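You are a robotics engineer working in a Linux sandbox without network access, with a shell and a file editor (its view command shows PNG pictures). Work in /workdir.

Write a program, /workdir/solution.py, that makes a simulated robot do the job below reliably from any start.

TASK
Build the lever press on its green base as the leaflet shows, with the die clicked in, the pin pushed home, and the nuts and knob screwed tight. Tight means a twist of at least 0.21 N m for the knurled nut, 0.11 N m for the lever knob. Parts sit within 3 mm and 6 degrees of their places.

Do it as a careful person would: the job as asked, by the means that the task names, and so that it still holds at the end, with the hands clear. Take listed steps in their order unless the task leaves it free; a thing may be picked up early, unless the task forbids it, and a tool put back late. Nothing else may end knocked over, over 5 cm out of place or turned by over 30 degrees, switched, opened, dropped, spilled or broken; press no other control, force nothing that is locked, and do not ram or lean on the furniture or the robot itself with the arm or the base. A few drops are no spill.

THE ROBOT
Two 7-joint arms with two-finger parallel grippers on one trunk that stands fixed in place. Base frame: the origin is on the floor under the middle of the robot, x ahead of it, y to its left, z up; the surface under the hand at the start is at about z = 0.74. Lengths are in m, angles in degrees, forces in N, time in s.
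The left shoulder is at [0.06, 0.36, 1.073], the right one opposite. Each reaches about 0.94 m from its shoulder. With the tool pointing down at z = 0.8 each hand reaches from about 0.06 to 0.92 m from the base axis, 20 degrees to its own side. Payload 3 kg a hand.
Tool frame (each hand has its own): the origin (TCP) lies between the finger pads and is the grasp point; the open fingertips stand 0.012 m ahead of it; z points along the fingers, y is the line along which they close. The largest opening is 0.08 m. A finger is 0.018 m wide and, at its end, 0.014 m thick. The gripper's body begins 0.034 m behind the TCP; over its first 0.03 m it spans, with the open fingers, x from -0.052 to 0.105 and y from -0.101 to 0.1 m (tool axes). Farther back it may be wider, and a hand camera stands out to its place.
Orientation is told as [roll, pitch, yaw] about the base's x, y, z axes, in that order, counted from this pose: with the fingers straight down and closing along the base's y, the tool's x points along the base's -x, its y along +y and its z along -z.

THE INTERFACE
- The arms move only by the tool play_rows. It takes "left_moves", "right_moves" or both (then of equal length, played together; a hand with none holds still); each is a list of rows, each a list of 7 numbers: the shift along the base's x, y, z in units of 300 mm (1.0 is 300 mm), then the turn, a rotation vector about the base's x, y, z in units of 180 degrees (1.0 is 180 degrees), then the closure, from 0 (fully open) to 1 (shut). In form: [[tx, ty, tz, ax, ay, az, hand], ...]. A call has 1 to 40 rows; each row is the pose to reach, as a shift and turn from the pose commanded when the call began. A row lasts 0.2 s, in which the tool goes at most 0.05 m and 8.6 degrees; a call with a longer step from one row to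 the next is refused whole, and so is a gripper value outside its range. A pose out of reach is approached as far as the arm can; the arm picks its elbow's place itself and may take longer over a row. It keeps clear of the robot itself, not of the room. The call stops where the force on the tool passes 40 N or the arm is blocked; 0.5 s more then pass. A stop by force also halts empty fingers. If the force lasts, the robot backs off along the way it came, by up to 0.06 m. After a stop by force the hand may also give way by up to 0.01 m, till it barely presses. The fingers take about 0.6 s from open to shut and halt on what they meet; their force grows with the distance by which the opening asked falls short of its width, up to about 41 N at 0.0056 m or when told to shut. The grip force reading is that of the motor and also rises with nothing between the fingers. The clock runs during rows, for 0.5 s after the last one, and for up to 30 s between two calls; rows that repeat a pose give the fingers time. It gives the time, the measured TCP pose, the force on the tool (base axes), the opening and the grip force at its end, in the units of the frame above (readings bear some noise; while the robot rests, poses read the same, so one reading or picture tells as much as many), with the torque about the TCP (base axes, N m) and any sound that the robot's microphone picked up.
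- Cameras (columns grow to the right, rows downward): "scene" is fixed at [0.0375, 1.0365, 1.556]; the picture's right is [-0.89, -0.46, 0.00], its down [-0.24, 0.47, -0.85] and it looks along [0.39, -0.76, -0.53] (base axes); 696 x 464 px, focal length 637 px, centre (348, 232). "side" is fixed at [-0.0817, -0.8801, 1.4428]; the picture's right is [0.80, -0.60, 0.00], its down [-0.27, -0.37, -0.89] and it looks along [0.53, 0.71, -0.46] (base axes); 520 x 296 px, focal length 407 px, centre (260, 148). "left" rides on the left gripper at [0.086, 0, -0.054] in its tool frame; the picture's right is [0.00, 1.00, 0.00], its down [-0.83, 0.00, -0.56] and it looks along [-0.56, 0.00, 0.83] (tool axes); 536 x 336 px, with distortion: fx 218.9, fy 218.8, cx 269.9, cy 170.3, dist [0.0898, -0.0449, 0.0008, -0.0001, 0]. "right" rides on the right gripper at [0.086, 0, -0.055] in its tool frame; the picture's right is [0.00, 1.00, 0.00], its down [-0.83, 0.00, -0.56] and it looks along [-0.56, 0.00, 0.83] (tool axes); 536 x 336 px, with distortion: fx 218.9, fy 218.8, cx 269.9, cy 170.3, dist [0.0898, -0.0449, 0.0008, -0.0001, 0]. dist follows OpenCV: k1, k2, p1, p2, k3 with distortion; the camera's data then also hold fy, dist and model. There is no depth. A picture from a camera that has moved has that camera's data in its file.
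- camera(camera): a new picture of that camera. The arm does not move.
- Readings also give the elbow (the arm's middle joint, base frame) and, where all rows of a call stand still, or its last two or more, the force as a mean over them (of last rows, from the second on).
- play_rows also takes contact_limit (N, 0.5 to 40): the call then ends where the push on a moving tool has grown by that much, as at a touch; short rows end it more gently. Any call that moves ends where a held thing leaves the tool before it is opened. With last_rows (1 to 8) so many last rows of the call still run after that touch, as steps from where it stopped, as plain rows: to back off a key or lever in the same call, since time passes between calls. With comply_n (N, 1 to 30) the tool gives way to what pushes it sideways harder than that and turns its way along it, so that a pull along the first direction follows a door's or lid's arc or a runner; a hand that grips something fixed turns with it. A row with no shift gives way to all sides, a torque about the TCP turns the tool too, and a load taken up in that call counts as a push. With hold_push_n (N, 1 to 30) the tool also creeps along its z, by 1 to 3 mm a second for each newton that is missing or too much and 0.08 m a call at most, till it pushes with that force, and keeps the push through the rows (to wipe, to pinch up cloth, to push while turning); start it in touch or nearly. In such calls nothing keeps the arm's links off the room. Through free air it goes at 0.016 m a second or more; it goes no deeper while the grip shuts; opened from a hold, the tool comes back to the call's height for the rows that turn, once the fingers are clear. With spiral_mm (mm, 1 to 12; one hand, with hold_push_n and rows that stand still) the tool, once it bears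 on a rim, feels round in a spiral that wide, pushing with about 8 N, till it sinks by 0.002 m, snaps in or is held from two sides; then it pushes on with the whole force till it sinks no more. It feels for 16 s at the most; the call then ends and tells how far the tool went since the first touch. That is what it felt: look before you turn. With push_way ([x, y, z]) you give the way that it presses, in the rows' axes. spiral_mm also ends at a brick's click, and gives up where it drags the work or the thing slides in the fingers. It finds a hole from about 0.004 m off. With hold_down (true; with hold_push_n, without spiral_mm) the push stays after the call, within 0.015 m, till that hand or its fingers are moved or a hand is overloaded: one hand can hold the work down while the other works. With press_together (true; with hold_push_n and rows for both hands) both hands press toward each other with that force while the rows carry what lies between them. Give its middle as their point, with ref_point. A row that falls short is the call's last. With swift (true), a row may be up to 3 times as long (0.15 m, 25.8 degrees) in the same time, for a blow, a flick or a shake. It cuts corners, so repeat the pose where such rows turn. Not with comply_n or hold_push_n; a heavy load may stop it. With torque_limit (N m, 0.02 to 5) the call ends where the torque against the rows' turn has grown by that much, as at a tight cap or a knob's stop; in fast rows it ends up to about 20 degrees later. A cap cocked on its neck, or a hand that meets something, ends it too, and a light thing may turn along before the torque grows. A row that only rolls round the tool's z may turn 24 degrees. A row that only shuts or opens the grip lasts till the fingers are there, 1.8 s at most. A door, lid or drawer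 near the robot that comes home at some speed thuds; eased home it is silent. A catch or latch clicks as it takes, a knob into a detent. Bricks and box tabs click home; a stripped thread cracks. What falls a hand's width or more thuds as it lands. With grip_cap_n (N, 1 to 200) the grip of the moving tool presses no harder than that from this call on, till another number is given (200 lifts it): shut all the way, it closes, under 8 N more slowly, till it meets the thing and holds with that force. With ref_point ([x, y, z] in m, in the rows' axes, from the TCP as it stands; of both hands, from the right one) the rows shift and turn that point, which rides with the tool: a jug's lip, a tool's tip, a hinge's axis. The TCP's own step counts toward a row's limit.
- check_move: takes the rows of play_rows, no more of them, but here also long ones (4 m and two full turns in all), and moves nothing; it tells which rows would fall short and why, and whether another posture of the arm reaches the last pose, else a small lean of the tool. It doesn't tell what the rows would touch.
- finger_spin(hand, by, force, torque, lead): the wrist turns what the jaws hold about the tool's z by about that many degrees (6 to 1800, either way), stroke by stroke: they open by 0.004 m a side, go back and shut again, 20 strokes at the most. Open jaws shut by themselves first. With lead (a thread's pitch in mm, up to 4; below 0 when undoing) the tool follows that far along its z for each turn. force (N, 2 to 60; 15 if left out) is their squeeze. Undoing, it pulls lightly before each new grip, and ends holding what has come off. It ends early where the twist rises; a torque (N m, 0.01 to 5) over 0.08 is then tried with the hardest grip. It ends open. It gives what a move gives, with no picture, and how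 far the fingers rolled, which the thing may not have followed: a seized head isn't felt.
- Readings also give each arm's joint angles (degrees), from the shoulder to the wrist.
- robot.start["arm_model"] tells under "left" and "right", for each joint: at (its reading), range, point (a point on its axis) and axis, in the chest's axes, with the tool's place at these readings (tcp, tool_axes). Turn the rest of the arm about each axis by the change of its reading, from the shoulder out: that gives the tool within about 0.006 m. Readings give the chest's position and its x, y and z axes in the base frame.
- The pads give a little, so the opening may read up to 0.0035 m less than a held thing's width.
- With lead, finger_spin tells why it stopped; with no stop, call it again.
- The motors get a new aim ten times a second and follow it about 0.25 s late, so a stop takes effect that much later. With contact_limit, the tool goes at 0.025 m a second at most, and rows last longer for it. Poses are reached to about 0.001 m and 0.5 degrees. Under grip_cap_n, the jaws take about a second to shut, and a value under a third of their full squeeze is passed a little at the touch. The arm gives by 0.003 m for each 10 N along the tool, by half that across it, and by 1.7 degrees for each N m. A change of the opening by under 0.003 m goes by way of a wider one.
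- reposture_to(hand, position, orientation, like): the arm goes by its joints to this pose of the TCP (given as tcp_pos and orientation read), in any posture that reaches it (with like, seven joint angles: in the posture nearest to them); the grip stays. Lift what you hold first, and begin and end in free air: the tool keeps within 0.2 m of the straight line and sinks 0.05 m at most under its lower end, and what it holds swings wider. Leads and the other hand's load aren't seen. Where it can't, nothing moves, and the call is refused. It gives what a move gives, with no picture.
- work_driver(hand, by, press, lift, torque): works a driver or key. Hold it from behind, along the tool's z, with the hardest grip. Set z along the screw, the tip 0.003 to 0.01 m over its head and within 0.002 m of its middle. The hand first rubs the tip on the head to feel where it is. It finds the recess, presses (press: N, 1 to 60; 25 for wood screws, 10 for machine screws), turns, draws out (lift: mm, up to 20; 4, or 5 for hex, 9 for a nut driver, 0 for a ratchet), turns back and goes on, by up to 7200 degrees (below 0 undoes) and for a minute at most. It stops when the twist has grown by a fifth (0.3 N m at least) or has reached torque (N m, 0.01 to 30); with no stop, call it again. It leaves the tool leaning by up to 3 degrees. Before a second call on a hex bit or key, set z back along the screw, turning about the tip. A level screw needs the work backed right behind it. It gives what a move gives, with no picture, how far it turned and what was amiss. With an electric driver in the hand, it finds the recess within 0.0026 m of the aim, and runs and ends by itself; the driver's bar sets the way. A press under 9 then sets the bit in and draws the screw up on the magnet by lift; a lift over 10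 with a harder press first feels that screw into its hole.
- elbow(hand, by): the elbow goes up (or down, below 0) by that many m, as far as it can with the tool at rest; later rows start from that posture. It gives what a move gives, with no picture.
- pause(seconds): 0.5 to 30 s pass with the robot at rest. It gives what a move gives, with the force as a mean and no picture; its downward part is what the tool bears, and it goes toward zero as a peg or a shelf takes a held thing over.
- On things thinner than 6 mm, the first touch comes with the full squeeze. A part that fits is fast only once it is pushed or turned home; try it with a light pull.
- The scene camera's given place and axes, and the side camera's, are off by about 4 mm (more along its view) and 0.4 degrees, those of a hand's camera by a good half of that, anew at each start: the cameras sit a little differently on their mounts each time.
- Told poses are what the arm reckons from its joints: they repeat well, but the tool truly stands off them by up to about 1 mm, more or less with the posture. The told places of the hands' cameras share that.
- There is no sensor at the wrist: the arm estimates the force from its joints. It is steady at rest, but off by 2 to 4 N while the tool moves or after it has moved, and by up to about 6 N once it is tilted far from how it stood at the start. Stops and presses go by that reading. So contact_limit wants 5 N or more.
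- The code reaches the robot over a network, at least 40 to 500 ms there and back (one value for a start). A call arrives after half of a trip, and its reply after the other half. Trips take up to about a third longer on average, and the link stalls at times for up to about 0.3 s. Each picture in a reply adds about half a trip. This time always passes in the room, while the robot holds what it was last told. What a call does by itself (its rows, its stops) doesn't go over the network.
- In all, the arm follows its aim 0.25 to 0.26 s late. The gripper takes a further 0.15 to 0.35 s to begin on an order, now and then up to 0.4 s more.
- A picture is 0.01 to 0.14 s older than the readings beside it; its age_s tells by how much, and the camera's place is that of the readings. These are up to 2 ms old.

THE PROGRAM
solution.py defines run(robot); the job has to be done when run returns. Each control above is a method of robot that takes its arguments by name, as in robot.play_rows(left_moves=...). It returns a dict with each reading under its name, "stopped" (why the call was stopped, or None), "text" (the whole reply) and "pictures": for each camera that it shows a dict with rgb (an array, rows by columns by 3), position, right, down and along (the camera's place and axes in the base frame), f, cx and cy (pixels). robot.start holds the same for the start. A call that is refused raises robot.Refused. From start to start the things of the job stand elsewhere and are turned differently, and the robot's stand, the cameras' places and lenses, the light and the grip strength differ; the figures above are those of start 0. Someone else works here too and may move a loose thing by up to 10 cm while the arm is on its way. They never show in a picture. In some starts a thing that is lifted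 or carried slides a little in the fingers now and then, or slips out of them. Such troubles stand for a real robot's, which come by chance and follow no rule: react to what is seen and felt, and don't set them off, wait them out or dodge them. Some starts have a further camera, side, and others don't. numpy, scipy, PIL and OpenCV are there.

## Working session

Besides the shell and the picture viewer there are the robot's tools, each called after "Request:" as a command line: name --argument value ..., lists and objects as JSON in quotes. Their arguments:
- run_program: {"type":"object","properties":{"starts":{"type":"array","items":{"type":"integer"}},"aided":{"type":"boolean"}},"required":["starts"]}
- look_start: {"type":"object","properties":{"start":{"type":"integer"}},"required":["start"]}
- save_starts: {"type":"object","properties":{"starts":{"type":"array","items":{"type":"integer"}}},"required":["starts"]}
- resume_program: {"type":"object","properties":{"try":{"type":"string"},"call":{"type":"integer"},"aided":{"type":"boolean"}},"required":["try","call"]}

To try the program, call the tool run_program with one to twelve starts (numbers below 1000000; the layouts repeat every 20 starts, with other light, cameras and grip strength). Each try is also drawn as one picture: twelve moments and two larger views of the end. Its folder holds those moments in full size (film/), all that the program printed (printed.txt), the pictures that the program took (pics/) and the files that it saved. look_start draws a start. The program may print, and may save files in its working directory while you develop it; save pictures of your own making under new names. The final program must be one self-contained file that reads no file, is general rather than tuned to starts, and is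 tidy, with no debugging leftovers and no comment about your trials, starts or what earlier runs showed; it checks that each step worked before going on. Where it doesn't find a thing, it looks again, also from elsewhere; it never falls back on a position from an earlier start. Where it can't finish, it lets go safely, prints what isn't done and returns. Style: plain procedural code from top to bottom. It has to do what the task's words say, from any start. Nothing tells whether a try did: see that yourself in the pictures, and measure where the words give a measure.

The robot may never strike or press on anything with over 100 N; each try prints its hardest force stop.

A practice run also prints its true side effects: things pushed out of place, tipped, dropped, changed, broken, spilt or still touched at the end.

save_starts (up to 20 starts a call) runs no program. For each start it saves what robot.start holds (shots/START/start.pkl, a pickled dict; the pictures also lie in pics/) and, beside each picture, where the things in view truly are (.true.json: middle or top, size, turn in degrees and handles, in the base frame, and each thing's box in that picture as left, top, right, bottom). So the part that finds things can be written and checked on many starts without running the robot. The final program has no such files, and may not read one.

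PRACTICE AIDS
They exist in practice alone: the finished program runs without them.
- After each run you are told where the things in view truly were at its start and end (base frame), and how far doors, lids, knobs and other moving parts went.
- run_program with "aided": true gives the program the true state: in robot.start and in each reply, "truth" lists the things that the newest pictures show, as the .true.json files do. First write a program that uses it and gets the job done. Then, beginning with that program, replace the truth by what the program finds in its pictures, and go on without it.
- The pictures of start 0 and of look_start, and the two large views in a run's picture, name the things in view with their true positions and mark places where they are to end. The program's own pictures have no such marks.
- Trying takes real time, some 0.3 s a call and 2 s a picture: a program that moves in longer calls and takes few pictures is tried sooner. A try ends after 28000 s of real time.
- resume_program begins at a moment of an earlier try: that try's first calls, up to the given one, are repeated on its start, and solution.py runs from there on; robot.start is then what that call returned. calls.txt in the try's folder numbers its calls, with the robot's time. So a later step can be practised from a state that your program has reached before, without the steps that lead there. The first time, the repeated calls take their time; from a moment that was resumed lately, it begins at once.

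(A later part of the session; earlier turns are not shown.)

```bash
cd /workdir && wc -l src/*.py && cat src/a_head.py src/b_kit.py
```

```text
  147 src/a_head.py
   99 src/b_kit.py
  162 src/c_vision.py
   47 src/d_calib.py
  135 src/e_find.py
  166 src/f_robot.py
  195 src/g_plan.py
  182 src/h_survey.py
  161 src/i_handle.py
  291 src/j_fit.py
 1585 total
"""Builds the lever press. Lengths are in mm and angles in degrees; a pose is a 4 x 4 matrix."""
import collections
import contextlib
import itertools

import cv2
import numpy as np
from scipy.optimize import least_squares
from scipy.spatial import ConvexHull, KDTree
from scipy.spatial.transform import Rotation

HANDS = ("left", "right")
SIDE = {"left": 1, "right": -1}
OTHER = {"left": "right", "right": "left"}
UP = np.array([0.0, 0.0, 1.0])


# ---------------------------------------------------------------- poses

def frame(x=0.0, y=0.0, z=0.0, yaw=0.0, pitch=0.0, roll=0.0):
    pose = np.eye(4)
    pose[:3, :3] = Rotation.from_euler("xyz", [roll, pitch, yaw], degrees=True).as_matrix()
    pose[:3, 3] = x, y, z
    return pose


FINGERS_DOWN = frame(pitch=180)
inv = np.linalg.inv


def tool_at(point, yaw=0.0, pitch=0.0, roll=0.0):
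    return frame(*point, yaw, pitch, roll) @ FINGERS_DOWN


def apply(pose, points):
    return np.asarray(points, float) @ pose[:3, :3].T + pose[:3, 3]


def shifted(pose, by):
    pose = pose.copy()
    pose[:3, 3] += by
    return pose


def twisted(pose, twist, pivot=None):
    """The pose after a turn (twist[3:]) about the pivot and a shift (twist[:3])."""
    pivot = pose[:3, 3] if pivot is None else pivot
    step = np.eye(4)
    step[:3, :3] = Rotation.from_rotvec(twist[3:], degrees=True).as_matrix()
    step[:3, 3] = pivot - step[:3, :3] @ pivot + twist[:3]
    return step @ pose


def twist_between(start, goal):
    turn = Rotation.from_matrix(goal[:3, :3] @ start[:3, :3].T).as_rotvec(degrees=True)
    return np.r_[goal[:3, 3] - start[:3, 3], turn]


def size(vector):
    return float(np.linalg.norm(vector))


def yaw_of(pose):
    return float(np.degrees(np.arctan2(-pose[0, 1], pose[1, 1])))


def tilt_of(pose):
    return float(np.degrees(np.arccos(np.clip(pose[2, 2], -1, 1))))


def spun(pose, angle, pivot=None):
    return twisted(pose, np.array([0, 0, 0, 0, 0, angle]), pivot)


def wrapped(angle):
    return (angle + 180) % 360 - 180


def rise(value, low, high):
    """0 at low, 1 at high."""
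    return np.clip((value - low) / (high - low), 0, 1)


def first(items):
    return items[0]


# ---------------------------------------------------------------- shapes
# A shape is a list of convex solids and of marks on their faces. Each carries short pieces of its
# edges as rows: middle (3), extent (3), the normals of the faces on both sides (3 + 3), sharpness.

def edge_pieces(a, b, normal_a, normal_b, sharp):
    count = max(1, round(size(b - a) / 2.0))
    return [np.r_[a + (b - a) * (k + 0.5) / count, (b - a) / count, normal_a, normal_b, sharp]
            for k in range(count)]


def solid(corners, colour=None, crease=0.5):
    corners = np.asarray(corners, float)
    hull = ConvexHull(corners)
    normals = hull.equations[:, :3]
    pieces = []
    for face, neighbours in enumerate(hull.neighbors):
        for k, other in enumerate(neighbours):
            bend = normals[face] @ normals[other]
            if other > face and bend < 0.99999:
                a, b = corners[np.delete(hull.simplices[face], k)]
                pieces += edge_pieces(a, b, normals[face], normals[other], crease * (bend < 0.8))
    return {"edges": np.array(pieces), "planes": np.unique(hull.equations.round(6), axis=0),
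            "corners": corners[hull.vertices], "colour": colour}


def box(xs, ys, zs, colour=None, crease=0.5):
    return solid(list(itertools.product(xs, ys, zs)), colour, crease)


def circle(radius, z, x=0.0, y=0.0, sides=36):
    angles = np.arange(sides) * 2 * np.pi / sides
    return np.c_[x + radius * np.cos(angles), y + radius * np.sin(angles), np.full(sides, z)]


def turned(profile, colour=None, x=0.0, y=0.0, crease=0.5):
    return solid(np.vstack([circle(radius, z, x, y) for radius, z in profile]), colour, crease)


def mark(outline, normal=UP, weight=1.0):
    outline = np.asarray(outline, float)
    pieces = []
    for a, b in zip(outline, np.roll(outline, -1, axis=0)):
        pieces += edge_pieces(a, b, normal, normal, weight)
    return {"edges": np.array(pieces)}


def corners_of(shape):
    return np.vstack([piece["corners"] for piece in shape if "corners" in piece])


def middle_of(shape, pose):
    corners = corners_of(shape)
    return apply(pose, (corners.min(0) + corners.max(0)) / 2)


def points_of(shape, pose, spacing=3):
    points = apply(pose, np.vstack([piece["edges"][:, :3] for piece in shape if "corners" in piece]))
    return points[np.unique((points / spacing).round(), axis=0, return_index=True)[1]]


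# ---------------------------------------------------------------- the hand and the kit

NOMINAL_MOUNT = frame(86, 0, -55, pitch=-34.23) @ frame(yaw=90)
FINGER = [box((-8.8, 8.8), (0, 15.3), (-6, 9.3)),
          solid([(x, y, z) for x in (-9.5, 9.5) for y, z in ((9.5, -6), (16.5, -6), (19, -23), (27, -23))]),
          box((-10.5, 10.5), (12, 27), (-45, -23))]
FINGER_LINES = [((8.8, 9.65, -5), (8.8, 9.65, 8.3)), ((8.8, 2, 9.4), (8.8, 9, 9.4)),
                ((-7, 8.3, -6), (7, 8.3, -6)), ((8.8, 14.65, -5), (8.8, 14.65, 7.5))]


def ring(outer, inner, foot, top, colour):
    profile = [(outer - 0.4, foot), (outer, foot + 0.4), (outer, top - 0.4), (outer - 0.4, top)]
    return [turned(profile, colour, crease=0), mark(circle(outer - 0.2, top), weight=0.3),
            mark(circle(inner, top)), mark(circle(inner, foot), -UP)]


def cross_hole(x, y, z, radius):
    return mark(circle(radius, y, x, z, 18)[:, [0, 2, 1]], [0, np.sign(y), 0])


POSTS = (48.0, -48.0)
PLATE = [box((-47.85, 47.85), (-79.8, 79.8), (0.8, 14), "green", 0),
         mark([(-42.6, -35.2, 14.7), (-29.3, -35.2, 14.7), (-29.3, 35.2, 14.7), (-42.6, 35.2, 14.7)], weight=2),
         mark(circle(12.6, 14), weight=0.3)]
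PLATE += [mark(circle(4.3, 15.4, x, y, 14), weight=0.5) for x in (38, -38) for y in (70, -70)]
PILLARS = [turned(profile, y=y, crease=0) for y in POSTS
           for profile in ([(6, 14), (6, 82), (5, 83)], [(4, 83), (4, 106.5), (2.8, 108)])]
SHAPES = {
    "base": PLATE + PILLARS,
    "die": ring(12, 9.05, 0.3, 20, "steel")[:3],
    "seat": ring(12.7, 7, -0.5, 8, "brass"),
    "spring": [turned([(9, 1.5), (9, 32.6)], "steel", crease=1), mark(circle(7.2, 32.6))],
    "buffer": ring(11, 6.55, 1.2, 12, "black"),
    "washer": ring(10.85, 4.6, -0.3, 5, "steel"),
    "nut": [turned([(13.45, 5), (13.45, 16)], "brass"), turned([(8, 0), (8, 5)]),
            mark(circle(4.9, 16)), mark(circle(4.9, 0), -UP)],
    "punch": [turned([(7, 24), (7, 66.4)], crease=0), turned([(7, 66.4), (5.55, 68)], "steel", crease=1),
              turned([(4, 0), (5, 1), (5, 24)])],
    "knob": [turned([(11.5, 8), (14.5, 14), (15, 22), (14.2, 28), (8.7, 34.5), (3, 36)], "red", crease=0),
             turned([(8.3, 0), (8.3, 8)], crease=0)],
    "bar": [box((-16, 16), (-66, 66), (0.6, 14), "blue"), mark(circle(5.45, 14))]
    + [mark(circle(6.6, 14, y=y)) for y in POSTS],
    "bridge": [box((-15.9, 15.9), (-66, 66), (0.5, 14), "green", 0.3), box((15, 23), (-14, 14), (0.5, 14), crease=0),
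               box((22.1, 45.9), (-13.9, 13.9), (0.5, 31.6), crease=0), mark(circle(7.5, 14))]
    + [mark(circle(4.5, 14, y=y), weight=2) for y in POSTS]
    + [solid([(x, side * y, z) for x, y, z in itertools.product((22.1, 45.9), (6.5, 13.9), (30, 46.5))]
             + [(x, side * y, 49.5) for x in (24, 45) for y in (8.5, 13.9)], crease=0) for side in (1, -1)]
    + [cross_hole(34, y, 38.6, 3.6) for y in (13.9, -13.9)],
    "lever": [box((-81.1, 58), (-6.1, 6.1), (0.5, 14), "steel"), box((26.3, 32.4), (-9.9, 9.9), (0.5, 14), crease=0),
              box((57.8, 80.9), (-13.9, 13.9), (0.5, 20), "steel"), turned([(2.9, 14), (2.9, 19), (2.1, 20)], x=-72)]
    + [cross_hole(45, y, 7, 3.6) for y in (6.1, -6.1)],
    "pin": [solid(np.vstack([circle(8, y, 0, 7, 6)[:, [0, 2, 1]] for y in (-9.8, 9.8)]), "brass"),
            solid(np.vstack([circle(r, y, 0, 7, 24)[:, [0, 2, 1]] for r, y in ((2.3, 9.8), (2.3, 39), (1.6, 42.4))]),
                  "steel", 0)],
}
STANDS = {"washer": [turned([(20, -18), (20, -11)]), turned([(6, -11), (6, 7)])],
          "punch": [turned([(27, -6), (27, 22)])]}
ROUND = ("die", "seat", "spring", "buffer", "washer", "nut", "punch", "knob")
REVERSIBLE = ("seat", "spring", "buffer", "washer", "bar")
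# How high over the bench the parts on stands are.
ON_STAND = {"washer": 18.0, "punch": 6.0}
# How a part can lie: pitch, roll and its rank, which is the number of new grips it takes to stand it up.
RESTS = dict.fromkeys(ROUND, [(0, 0, 0), (90, 0, 1)]) | {
    "die": [(0, 0, 0), (90, 0, 1), (180, 0, 2)],
    "nut": [(0, 0, 0), (90, 0, 1), (180, 0, 2)],
    "bar": [(0, 0, 0), (0, 90, 1), (90, 0, 2)],
    "bridge": [(0, 0, 0), (-90, 0, 1), (-138.3, 0, 1), (90, 0, 1), (60, 90, 2), (60, -90, 2)],
    "lever": [(0, 0, 0), (90, 0, 1), (-3.2, 90, 2), (-3.2, -90, 2), (0, 180, 2)],
    "pin": [(0, 0, 0), (0, 90, 1)],
}
# Where the tool holds a part, and the width between the pads. The first grip is the one for fitting it.
GRIPS = {kind: [(tool_at((0, 0, height)), width)] for kind, height, width in (
    ("die", 21, 24), ("seat", 13, 25.4), ("spring", 26, 18), ("buffer", 13.5, 22), ("washer", 7, 21.7),
    ("nut", 17, 27.4), ("punch", 54, 14), ("knob", 23, 30))} | {
    "bar": [(tool_at((0, y, 15), 90), 32) for y in (0, 22, -22)] + [(tool_at((0, 22, 7), roll=90), 14)],
    "bridge": [(tool_at((34, 0, 40)), 28), (tool_at((0, 27, 19), 90), 32), (tool_at((0, -27, 19), 90), 32),
               (tool_at((-3, 0, 7), roll=90), 14)],
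    "lever": [(tool_at((x, 0, 13.5)), 12) for x in (12, -10, 45)] + [(tool_at((-10, 0, 7), roll=90), 14)],
    "pin": [(tool_at((0, -2, 13), 90), 16)],
}
# The leaflet's steps: the part, its place on the base, how far short of that it enters and is let go,
# and the thing that guides it.
Step = collections.namedtuple("Step", "kind place entry release guide", defaults=["base"])
STEPS = ([Step("die", frame(0, 0, 8), 6, 0)]
         + [Step("seat", frame(0, y, 14), 94, 52) for y in POSTS]
         + [Step("spring", frame(0, y, 22), 86, 31) for y in POSTS]
         + [Step("bar", frame(0, 0, 56), 52, 2)]
         + [Step("buffer", frame(0, y, 70), 38, 1.5) for y in POSTS]
         + [Step("punch", frame(0, 0, 46), 24, 1, "bar"), Step("bridge", frame(0, 0, 83), 31, 0.5)]
         + [Step("washer", frame(0, y, 97), 11, 7) for y in POSTS]
         + [Step("nut", frame(0, y, 102), 7, 7) for y in POSTS]
         + [Step("lever", frame(-11, 0, 114.3), 18.7, 0.7, "bridge"),
            Step("pin", frame(34, -24, 121.3, pitch=12) @ frame(z=-7), 33, 0, "bridge"),
            Step("knob", frame(-83, 0, 127), 7, 6, "bridge")])
FASTENED = ("die", "nut", "pin", "knob")
# The pitch of a thread, and the twist to which it is tightened (N m) where the grip is strong enough.
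THREADS = {"nut": (1.25, 0.36), "knob": (1.0, 0.3)}
```

```bash
cd /workdir && cat src/c_vision.py src/d_calib.py
```

```text
# ---------------------------------------------------------------- pictures

def project(view, points):
    local = (np.asarray(points, float) - view["pose"][:3, 3]) @ view["pose"][:3, :3]
    depth = np.maximum(local[..., 2], 1e-3)
    x, y = local[..., 0] / depth, local[..., 1] / depth
    k1, k2, p1, p2, k3 = view["dist"]
    r2 = np.minimum(x * x + y * y, 2.5)
    radial = 1 + r2 * (k1 + r2 * (k2 + r2 * k3)) + 2 * np.clip(p1 * y + p2 * x, -0.1, 0.1)
    return np.stack([x * radial + p2 * r2, y * radial + p1 * r2], -1) * view["focal"] + view["centre"]


def finger_mask(view, opening):
    """1 where the picture shows the room, 0 on the fingers and along its border."""
    mask = np.zeros(view["rgb"].shape[:2], np.uint8)
    mask[1:-1, 1:-1] = 1
    for side, piece in itertools.product((1, -1), FINGER):
        corners = apply(view["tool"], (piece["corners"] + [0, opening / 2, 0]) * [1, side, 1])
        cv2.fillConvexPoly(mask, cv2.convexHull(project(view, corners).round().astype(np.int32)), 0)
    return cv2.erode(mask, np.ones((5, 5), np.uint8)).astype(np.float32)


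def make_view(picture, tcp, opening, mount):
    """A hand camera's picture with its pose and its edge map."""
    axes = np.column_stack([picture["right"], picture["down"], picture["along"]])
    tool = frame(*tcp)
    tool[:3, :3] = Rotation.from_matrix(axes).as_matrix() @ NOMINAL_MOUNT[:3, :3].T
    rgb = cv2.GaussianBlur(np.asarray(picture["rgb"], np.float32), (0, 0), 0.6)
    tones = cv2.transform(rgb, np.array([[0.33, 0.34, 0.33], [1.2, -1.2, 0], [-0.7, -0.7, 1.4]]))
    light = cv2.GaussianBlur(tones[..., 0], (0, 0), 6) + 25
    gx = cv2.Scharr(tones, -1, 1, 0) / 32 / light[..., None]
    gy = cv2.Scharr(tones, -1, 0, 1) / 32 / light[..., None]
    xx, yy, xy = (gx * gx).sum(2), (gy * gy).sum(2), (gx * gy).sum(2)
    floor = max(0.03 ** 2, 3 * float(np.median(xx + yy)))
    view = {"tool": tool, "pose": tool @ mount, "rgb": rgb, "tones": tones, "light": light,
            "slopes": np.dstack([xx - yy, 2 * xy]) / (xx + yy + floor)[..., None],
            "focal": np.array([picture["f"], picture.get("fy", picture["f"])]),
            "centre": np.array([picture["cx"], picture["cy"]]) - 0.5,
            "dist": picture.get("dist", np.zeros(5)), "opening": opening}
    view["mask"] = finger_mask(view, opening)
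    return view


def sample(image, pixels, method=cv2.INTER_LINEAR):
    grid = np.clip(pixels, -9, 9999).astype(np.float32)
    if grid.ndim == 2:
        return cv2.remap(image, grid[None], None, method)[0]
    return cv2.remap(image, grid, None, method)


def hidden(shape, points, eye):
    """Which points the shape's solids hide from the eye (all in the shape's frame)."""
    rays = eye - points
    rays /= np.linalg.norm(rays, axis=1, keepdims=True)
    covered = np.zeros(len(points), bool)
    for piece in shape:
        if "planes" in piece:
            height = points @ piece["planes"][:, :3].T + piece["planes"][:, 3] + 0.05
            rate = rays @ piece["planes"][:, :3].T + 1e-12
            enter = np.where(rate < 0, -height / rate, 0).max(1)
            leave = np.where(rate > 0, -height / rate, 1e9).min(1)
            covered |= np.maximum(enter, 0) < leave
    return covered


def outline(view, shape, pose, others=()):
    """The edges of a shape that a view shows: points, their normals in the picture, weights."""
    eye = apply(inv(pose), view["pose"][:3, 3])
    edges = np.vstack([piece["edges"] for piece in shape])
    sight = eye - edges[:, :3]
    front_a, front_b = (sight * edges[:, 6:9]).sum(1) > 0, (sight * edges[:, 9:12]).sum(1) > 0
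    weights = np.where(front_a != front_b, 1.0, edges[:, 12] * front_a)
    edges, weights = edges[weights > 0], weights[weights > 0]
    points = apply(pose, edges[:, :3])
    keep = ~hidden(shape, edges[:, :3], eye)
    for other, place in others:
        keep &= ~hidden(other, apply(inv(place), points), apply(inv(place), view["pose"][:3, 3]))
    pixels = project(view, points)
    along = (project(view, points + 0.01 * edges[:, 3:6] @ pose[:3, :3].T) - pixels) * 100
    length = np.linalg.norm(along, axis=1) + 1e-9
    keep &= sample(view["mask"], pixels) > 0.99
    return points[keep], (along[:, ::-1] * [1, -1] / length[:, None])[keep], (weights * length)[keep]


def agreement(view, pixels, normals):
    """How well the picture's edges run as expected at these pixels, from -1 to 1."""
    doubled = np.c_[normals[:, 0] ** 2 - normals[:, 1] ** 2, 2 * normals[:, 0] * normals[:, 1]]
    return (sample(view["slopes"], pixels) * doubled).sum(-1)


def edge_offsets(view, pixels, normals, reach):
    """How far along its normal each pixel lies from the likeliest edge, and that edge's strength."""
    steps = np.arange(-reach - 0.75, reach + 0.76, 0.25)
    lines = pixels[:, None] + steps[:, None] * normals[:, None]
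    beside = normals[:, None, ::-1] * [0.8, -0.8]
    profile = sum(sample(view["tones"], lines + k * beside, cv2.INTER_CUBIC) for k in (-1, 0, 1)) / 3
    slope = np.linalg.norm(profile[:, 4:] - profile[:, :-4], axis=2)
    slope /= sample(view["light"], pixels)[:, None] + 1
    before, here, after, steps = slope[:, :-2], slope[:, 1:-1], slope[:, 2:], steps[3:-3]
    merit = here * (here >= before) * (here > after) * np.exp(-0.7 * (steps / reach) ** 2)
    best = np.arange(len(pixels)), merit.argmax(1)
    bend = np.minimum(before[best] - 2 * here[best] + after[best], -1e-9)
    offsets = steps[best[1]] + np.clip(0.125 * (before[best] - after[best]) / bend, -0.2, 0.2)
    return offsets, (merit[best] > 0) * here[best] ** 2 / (here[best] ** 2 + 0.05 ** 2)


def shift_grid(reach, step, axes=((1, 0, 0), (0, 1, 0))):
    ticks = np.arange(-reach, reach + 1e-6, step)
    grid = np.array(list(itertools.product(ticks, repeat=len(axes))))
    return grid[np.linalg.norm(grid, axis=1) <= reach * 1.05] @ np.array(axes, float)


def search(views, shape, poses, shifts=np.zeros((1, 3)), others=()):
    """The best of the poses, each tried with all shifts, and its edge score."""
    best = poses[0], -1.0
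    for pose in poses:
        total, weight = np.zeros(len(shifts)), 10.0
        for view in views:
            points, normals, weights = outline(view, shape, pose, others)
            if len(points):
                pixels = project(view, points)
                rates = np.stack([project(view, points + axis) - pixels for axis in np.eye(3)])
                total += agreement(view, pixels + np.tensordot(shifts, rates, 1), normals) @ weights
                weight += weights.sum()
        if total.max() / weight > best[1]:
            best = shifted(pose, shifts[total.argmax()]), total.max() / weight
    return best


def refine(views, shape, pose, freedoms, others=(), reaches=(3, 2, 1.5, 1.5), pivot=None):
    """Fits the pose to the edges. Each freedom is a twist about as large as it is uncertain."""
    start, freedoms = pose, np.asarray(freedoms, float)
    pivot = pose[:3, 3] if pivot is None else pivot
    amounts = np.zeros(len(freedoms))
    for reach in reaches:
        rows = []
        for view in views:
            points, normals, weights = outline(view, shape, pose, others)
            if len(points):
                pixels = project(view, points)
                offsets, strength = edge_offsets(view, pixels, normals, reach)
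                moves = [f[:3] + np.cross(np.radians(f[3:]), points - pivot) for f in freedoms]
                rates = [((project(view, points + m / 100) - pixels) * normals).sum(1) * 100 for m in moves]
                rows.append(np.column_stack(rates + [offsets, weights * strength]))
        if not rows:
            break
        rows = np.vstack(rows)
        rates, offsets, step = rows[:, :-2], rows[:, -2], np.zeros(len(freedoms))
        for scale in (reach, reach / 2, reach / 3, reach / 3):
            trust = rows[:, -1] / (1 + ((offsets - rates @ step) / scale) ** 2) ** 2
            step = np.linalg.solve((rates.T * trust) @ rates + np.eye(len(step)),
                                   (rates.T * trust) @ offsets - amounts)
        amounts += step
        pose = twisted(start, amounts @ freedoms, pivot)
    return search(views, shape, [pose], others=others)


def freedom(x=0.0, y=0.0, z=0.0, roll=0.0, pitch=0.0, yaw=0.0, axes=np.eye(4)):
    twists = np.diag([x, y, z, roll, pitch, yaw]) @ np.kron(np.eye(2), axes[:3, :3].T)
    return twists[twists.any(1)]


# ---------------------------------------------------------------- calibration

def finger_marks(opening):
    lines = [(np.array(line) + [0, opening / 2, 0]) * [1, side, 1] for line in FINGER_LINES for side in (1, -1)]
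    return [mark(line, [1, 0, 0], 0.5) for line in lines]


def mount_from_fingers(views):
    """The camera's place on the hand, told by where its pictures show the fingers."""
    marks = finger_marks(views[0]["opening"])
    views = [dict(view, pose=NOMINAL_MOUNT, mask=np.ones_like(view["mask"])) for view in views]
    pose = search(views, marks, [np.eye(4)], shift_grid(7, 0.7, np.eye(3)))[0]
    pose = refine(views, marks, pose, freedom(3, 3, 3, yaw=0.5, axes=NOMINAL_MOUNT))[0]
    return inv(pose) @ NOMINAL_MOUNT


def calibrate(views, mount, base):
    """Fits the camera's place on the hand and the base's pose to the fingers and the base in the views."""
    marks = finger_marks(views[0]["opening"])

    def unpack(x):
        return twisted(mount, x[:6]), twisted(base, np.r_[x[6:9], 0, 0, x[9]]), x[10:].reshape(-1, 3)

    def scenes(x):
        camera, place, sags = unpack(x)
        for view, sag in zip(views, sags):
            yield dict(view, pose=camera, mask=np.ones_like(view["mask"])), marks, ()
            yield dict(view, pose=inv(place) @ shifted(view["tool"], sag) @ camera), PLATE, [(PILLARS, np.eye(4))]

    def residuals(x):
        errors = [((project(view, points) - pixels) * normals).sum(1) * weights
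                  for (view, _, _), (points, pixels, normals, weights) in zip(scenes(x), found)]
        return np.concatenate(errors + [twist_between(NOMINAL_MOUNT, unpack(x)[0]) * np.repeat([0.03, 0.5], 3),
                                        x[10:] * 0.3])

    x = np.zeros(10 + 3 * len(views))
    for reach in (3, 2, 1.5):
        found = []
        for view, shape, others in scenes(x):
            points, normals, weights = outline(view, shape, np.eye(4), others)
            pixels = project(view, points)
            offsets, strength = edge_offsets(view, pixels, normals, reach)
            found.append((points, pixels + normals * offsets[:, None], normals, 0.07 * np.sqrt(weights * strength)))
        x = least_squares(residuals, x, loss="cauchy", f_scale=0.035 * reach, max_nfev=8).x
    return unpack(x)[:2]
```

```bash
cd /workdir && cat src/e_find.py src/f_robot.py
```

```text
# ---------------------------------------------------------------- finding things

CELL = 2.0


def colour_map(view, colour):
    """For each pixel, how much it looks like the colour when compared with the wood round it."""
    if colour not in view:
        small = cv2.resize(view["rgb"], None, fx=0.25, fy=0.25, interpolation=cv2.INTER_AREA)
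        warmth = np.log((small[..., 0] + 8) / (small[..., 2] + 8))
        typical = cv2.medianBlur(small.astype(np.uint8), 13).astype(np.float32)
        wooden = (np.abs(small - typical).max(2) < 14) * (0.002 + rise(warmth, 0.2, 0.6) + rise(small[..., 0], 225, 250))
        wood = cv2.GaussianBlur(np.dstack([small * wooden[..., None], wooden]) + 1e-6, (0, 0), 4)
        wood = cv2.resize(wood[..., :3] / wood[..., 3:], view["rgb"].shape[1::-1])
        ratio = np.log((view["rgb"] + 8) / (wood + 8)).astype(np.float32)
        light, red, blue = ratio.mean(2), ratio[..., 0] - ratio[..., 1], ratio[..., 2] - ratio[..., 1]
        paled = blue / np.maximum(np.log((wood[..., 1] + 8) / (wood[..., 2] + 8)), 0.12)
        view.update(steel=rise(paled, 0.12, 0.4) * rise(red, -0.5, -0.35) * rise(light, -1.1, -0.7) * rise(red, 0.2, 0),
                    brass=np.maximum(rise(blue, -0.1, -0.3), 0.5 * rise(light, 0.2, 0.4)) * rise(red, 0.5, 0.3),
                    black=rise(light, -0.35, -0.7) * rise(red, -0.55, -0.4) * rise(red, 0.3, 0.1),
                    red=rise(red, 0.2, 0.45), blue=rise(paled, 0.5, 1.1) * rise(red, -0.1, -0.3),
                    green=rise(red, -0.3, -0.45) * rise(paled, 1.3, 0.9),
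                    paper=np.log((view["rgb"][..., 2] + 8) / (view["rgb"][..., 0] + 8)))
    return view[colour].astype(np.float32)


def silhouette(size_px, shape, to_pixels):
    image = np.zeros(size_px, np.float32)
    for piece in shape:
        if piece.get("colour") and "corners" in piece:
            cv2.fillConvexPoly(image, cv2.convexHull((to_pixels(piece["corners"]) * 16).astype(np.int32)), 1, shift=4)
    return image


def colour_score(views, shape, pose):
    """How much of the shape has its own colour in the views."""
    total, area = 0.0, 1e-6
    for view, piece in itertools.product(views, shape):
        if piece.get("colour") and in_sight(view, pose[:3, 3]):
            inside = silhouette(view["mask"].shape, [piece], lambda corners: project(view, apply(pose, corners)))
            total += (inside * view["mask"] * colour_map(view, piece["colour"])).sum()
            area += (inside * view["mask"]).sum()
    return total / area


def in_sight(view, point):
    return sample(view["mask"], project(view, [point]))[0] > 0.99


def best_views(views, point, count=4):
    showing = [view for view in views if in_sight(view, point)]
    return sorted(showing, key=lambda view: size(view["pose"][:3, 3] - point))[:count]


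def bench_map(views, colour, places):
    """A colour's likeness at the places, averaged over the views with the nearer ones counting more."""
    total, weight = np.zeros(places.shape[:-1]), 1e-6
    for view in views:
        pixels = project(view, places)
        share = sample(view["mask"], pixels) * (300 / np.linalg.norm(places - view["pose"][:3, 3], axis=-1)) ** 4
        total, weight = total + share * sample(colour_map(view, colour), pixels), weight + share
    return (total / weight).astype(np.float32)


def stands_round(kind, pose):
    return kind in ROUND and abs(pose[2, 2]) > 0.99


def visible_shape(kind, pose):
    return SHAPES[kind][:2] if kind == "punch" and stands_round(kind, pose) else SHAPES[kind]


def doubtful_turns(kind, pose):
    """The turns about the upright between which a patch of colour does not decide."""
    if stands_round(kind, pose):
        return [0]
    if np.ptp(apply(pose, corners_of(SHAPES[kind]))[:, :2], axis=0).max() < 45:
        return range(0, 360, 12)
    return [turn + flip for turn in range(-9, 10, 3) for flip in (0, 180)]


def resting(kind, pitch, roll, lean=0.0):
    """The part turned so, with its long side along x, its middle over the origin and its lowest point at z = 0."""
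    corners, pose = corners_of(SHAPES[kind]), frame(pitch=pitch, roll=roll)
    length, width, _ = np.ptp(apply(pose, corners), axis=0)
    pose = frame(pitch=lean) @ frame(yaw=90 * (width > length and kind not in ROUND)) @ pose
    lowest = apply(pose, corners)[:, 2].min() if pitch or roll or lean else 0
    return shifted(pose, -np.r_[middle_of(SHAPES[kind], pose)[:2], lowest])


def find(views, kind, rest, corner, far_corner, count):
    """The likeliest poses of a thing that lies as in `rest` somewhere between the corners, with scores."""
    shape, turns = visible_shape(kind, rest), doubtful_turns(kind, rest)
    xs, ys = (np.arange(low, high, CELL) for low, high in zip(corner, far_corner))
    layers = []
    for colour in sorted({piece["colour"] for piece in shape if piece.get("colour")}):
        pieces = [piece for piece in shape if piece.get("colour") == colour]
        heights = apply(rest, pieces[0]["corners"])[:, 2]
        places = np.stack(np.meshgrid(xs, ys, 0.35 * heights.min() + 0.65 * heights.max()), -1)[:, :, 0]
        layers.append((pieces, bench_map(views, colour, places)))
    half = int(np.linalg.norm(apply(rest, corners_of(shape))[:, :2], axis=1).max() / CELL) + 8
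    yaws = np.arange(0, 360 if len(turns) > 1 else 1, 6)
    merits = np.zeros((len(yaws), len(ys), len(xs)), np.float32)
    for (k, yaw), (pieces, layer) in itertools.product(enumerate(yaws), layers):
        inside = silhouette((2 * half + 1,) * 2, pieces,
                            lambda corners: apply(frame(yaw=yaw) @ rest, corners)[:, :2] / CELL + half)
        beside = cv2.dilate(inside, np.ones((13, 13))) - cv2.dilate(inside, np.ones((5, 5)))
        merits[k] += cv2.filter2D(layer, -1, inside / inside.sum() - beside / beside.sum()) / len(layers)
    found = []
    while len(found) < count and merits.max() > 0.1:
        k, row, column = np.unravel_index(merits.argmax(), merits.shape)
        merits[:, max(0, row - half // 2):row + half // 2, max(0, column - half // 2):column + half // 2] = 0
        poses = [frame(xs[column], ys[row], 0, yaws[k] + turn) @ rest for turn in turns]
        near = best_views(views, middle_of(shape, poses[0]))
        pose = search(near, shape, poses, shift_grid(6 + half / 2, 1.2))[0]
        pose, score = refine(near, shape, pose, freedom(2, 2, yaw=2 * (len(turns) > 1)))
        found.append((score * rise(colour_score(near, shape, pose), -0.3, 0.4), pose))
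    return found


def find_leaflet(views, base):
    """The middle of the leaflet's foot, where the wood behind the base gives way to paper, or None."""
    xs, ys = np.arange(55, 340, CELL), np.arange(-400, 400, CELL)
    paper = bench_map(views, "paper", apply(base, np.stack(np.meshgrid(xs, ys, 0.0), -1)[:, :, 0]))
    steps = np.clip(paper[:, 4:] - paper[:, :-4], -0.4, 0.4) * (paper[:, 4:] != 0)
    best = 0.1, None
    for yaw in np.arange(-25, 25.1, 0.5):
        line = np.zeros((209, 101), np.float32)
        line[np.arange(209), np.round(50 - np.tan(np.radians(yaw)) * np.arange(-104, 105)).astype(int)] = 1 / 209
        _, merit, _, (column, row) = cv2.minMaxLoc(cv2.filter2D(steps, -1, line, borderType=cv2.BORDER_CONSTANT))
        if merit > best[0]:
            best = merit, base @ frame(xs[column + 2], ys[row], 0, yaw)
    return best[1]


# ---------------------------------------------------------------- the robot

SHOULDER = {"left": np.array([60.0, 360.0, 1073.0]), "right": np.array([60.0, -360.0, 1073.0])}
# The hand above its fingers, as boxes in the tool frame: x from, x to, half width, lower end.
HAND_BOXES = [(-21, 21, 102, -34), (-26, 26, 103, -50), (-32, 32, 104, -76), (66, 106, 16, -35),
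              (20, 70, 9, -55), (-53, -20, 11, -45), (-50, 50, 50, -100)]
HAND_POINTS = np.array([(x, y, end) for low, high, half, end in HAND_BOXES for x in np.linspace(low, high, 3)
                        for y in np.linspace(-half, half, half // 12 + 2)])
WRIST_RADIUS = 65.0
FINGERTIP = 12.3
WIDE = 80.0
ROW_UNITS = np.repeat([300.0, 180.0], 3)
state = {}


class Mishap(Exception):
    """Something did not go as it should."""


def call(control, **arguments):
    try:
        reply = getattr(state["robot"], control)(**arguments)
    except state["robot"].Refused as refusal:
        raise Mishap(f"the robot refused: {refusal}") from None
    state["readings"].update(reply)
    state["heard"] += " ".join(line for line in reply["text"].splitlines() if "heard" in line)
    return reply


def tool(hand):
    roll, pitch, yaw = state["readings"][hand + "_orientation"]
    return tool_at(np.array(state["readings"][hand + "_tcp_pos"]) * 1000, yaw, pitch, roll)


def opening(hand):
    return state["readings"][hand + "_grip_width"] * 1000


def wrist_turn(hand, pose):
    """How far the last joint stands from the middle of its range at this pose."""
    x, y, _ = pose[:3, 3] - SHOULDER[hand]
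    return wrapped(yaw_of(pose) - np.degrees(np.arctan2(y, x)) + 45 * SIDE[hand])


def stretch(hand, pose):
    """The distance from the shoulder to the wrist at this pose."""
    shoulder = (SHOULDER[hand] - pose[:3, 3]) @ pose[:3, :3]
    return float(np.hypot(size(shoulder[:2]) - 88, shoulder[2] + 207))


def lowest_wrist(pose):
    """Where the wrist is at this pose if it hangs as low as it can."""
    return apply(pose, np.r_[-88 * pose[2, :2] / max(size(pose[2, :2]), 0.1), -207])


def hand_points(pose, width):
    tips = list(itertools.product((-9, 9), (-width / 2 - 14, width / 2 + 14), [FINGERTIP]))
    return apply(pose, tips), np.vstack([apply(pose, HAND_POINTS), lowest_wrist(pose) - UP * WRIST_RADIUS])


def above(pose, floor, width=WIDE):
    """The pose, raised as far as the hand needs to stay over the floor."""
    tips, body = hand_points(pose, width)
    return shifted(pose, UP * max(0.0, floor + 0.7 - tips[:, 2].min(), floor + 5 - body[:, 2].min()))


def raised(pose):
    return above(pose, state["bench"] + 192)


def way(hand, stations, step=45.0, turn=8.0, least=1):
    """Poses on straight lines through the stations, with the wrist turning inside its range."""
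    poses = []
    for start, goal in zip(stations, stations[1:]):
        heading = [yaw_of(pose) - wrist_turn(hand, pose) for pose in (start, goal)]
        spin = wrapped(heading[1] - heading[0]) + wrist_turn(hand, goal) - wrist_turn(hand, start)
        rest = twist_between(start, spun(goal, -spin))
        count = max(least, int(max(size(rest[:3]) / step, (abs(spin) + size(rest[3:])) / turn)) + 1)
        poses += [spun(twisted(start, rest * k / count), spin * k / count) for k in range(1, count + 1)]
    return poses


def rows_of(hand, poses):
    closure = float(np.clip(1 - state["jaws"][hand] / WIDE, 0, 1))
    return [[*map(float, twist_between(state["aim"][hand], pose) / ROW_UNITS), closure] for pose in poses]


def play(hand, poses, **options):
    reply = call("play_rows", **{hand + "_moves": rows_of(hand, poses)}, **options)
    gave_way = reply["stopped"] or "hold_push_n" in options or "out of reach" in reply["text"]
    state["aim"][hand] = tool(hand) if gave_way else poses[-1]
    if state["load"] and state["load"]["hand"] == hand and opening(hand) < state["load"]["grip"]["width"] - 6:
        raise Mishap(f"the {state['load']['thing']['kind']} slipped out of the fingers")
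    return reply


def move(hand, *goals, step=45.0, **options):
    """Moves through the goals. Tells whether it was stopped on the way."""
    poses = way(hand, [state["aim"][hand], *goals], step)
    for k in range(0, len(poses), 20):
        if play(hand, poses[k:k + 20] + poses[-1:] * (k + 20 >= len(poses)), **options)["stopped"]:
            return True
    return False


def move_freely(hand, *goals, **options):
    """A move through free air, after which the readings tell what pose is commanded."""
    for _ in range(3):
        if move(hand, *goals, **options):
            raise Mishap(f"the {hand} hand was stopped")
        miss = twist_between(goals[-1], tool(hand))
        if size(miss[:3]) < 1.5 and size(miss[3:]) < 0.8:
            state["aim"][hand] = twisted(goals[-1], 0.35 * miss)
            return
        state["aim"][hand], goals = tool(hand), goals[-1:]
    raise Mishap(f"the {hand} hand fell short of its goal")


def park(hand):
    """Takes the hand aside, and gives an arm that has wound itself up its plain posture again."""
    rest = tool_at((520, 560 * SIDE[hand], state["bench"] + 330), -20 * SIDE[hand])
    if size(twist_between(rest, tool(hand))) > 10:
        move(hand, raised(state["aim"][hand]), rest)
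        state["aim"][hand] = tool(hand)
    if size(twist_between(rest, tool(hand))[:3]) > 80:
        raise Mishap(f"the {hand} hand cannot get out of the way")
    if wound_up(hand):
        with contextlib.suppress(Mishap):
            call("reposture_to", hand=hand, position=list(rest[:3, 3] / 1000), orientation=[0, 0, yaw_of(rest)],
                 like=[-23, -5, 0, 128, 0, 57, -43])
        state["aim"][hand] = tool(hand)


def wound_up(hand):
    return np.abs(state["readings"][hand + "_joint angles"][2:5:2]).max() > 60


def make_ready(hand):
    park(OTHER[hand])
    if wound_up(hand):
        park(hand)


def travel(hand, goal):
    park(OTHER[hand])
    move_freely(hand, raised(state["aim"][hand]), raised(goal), goal)


def reachable(hand, *stations):
    poses = way(hand, [state["aim"][hand], raised(state["aim"][hand]), raised(stations[0]), *stations], 1000, 60)
    try:
        return "short" not in state["robot"].check_move(**{hand + "_moves": rows_of(hand, poses)})["text"]
    except state["robot"].Refused:
        return False


def jaws(hand, width):
    state["jaws"][hand] = width
    play(hand, [state["aim"][hand]] * 2)


def look(hand):
    picture = call("camera", camera=hand)["pictures"][hand]
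    return make_view(picture, tool(hand)[:3, 3], opening(hand), state["mount"][hand])
```

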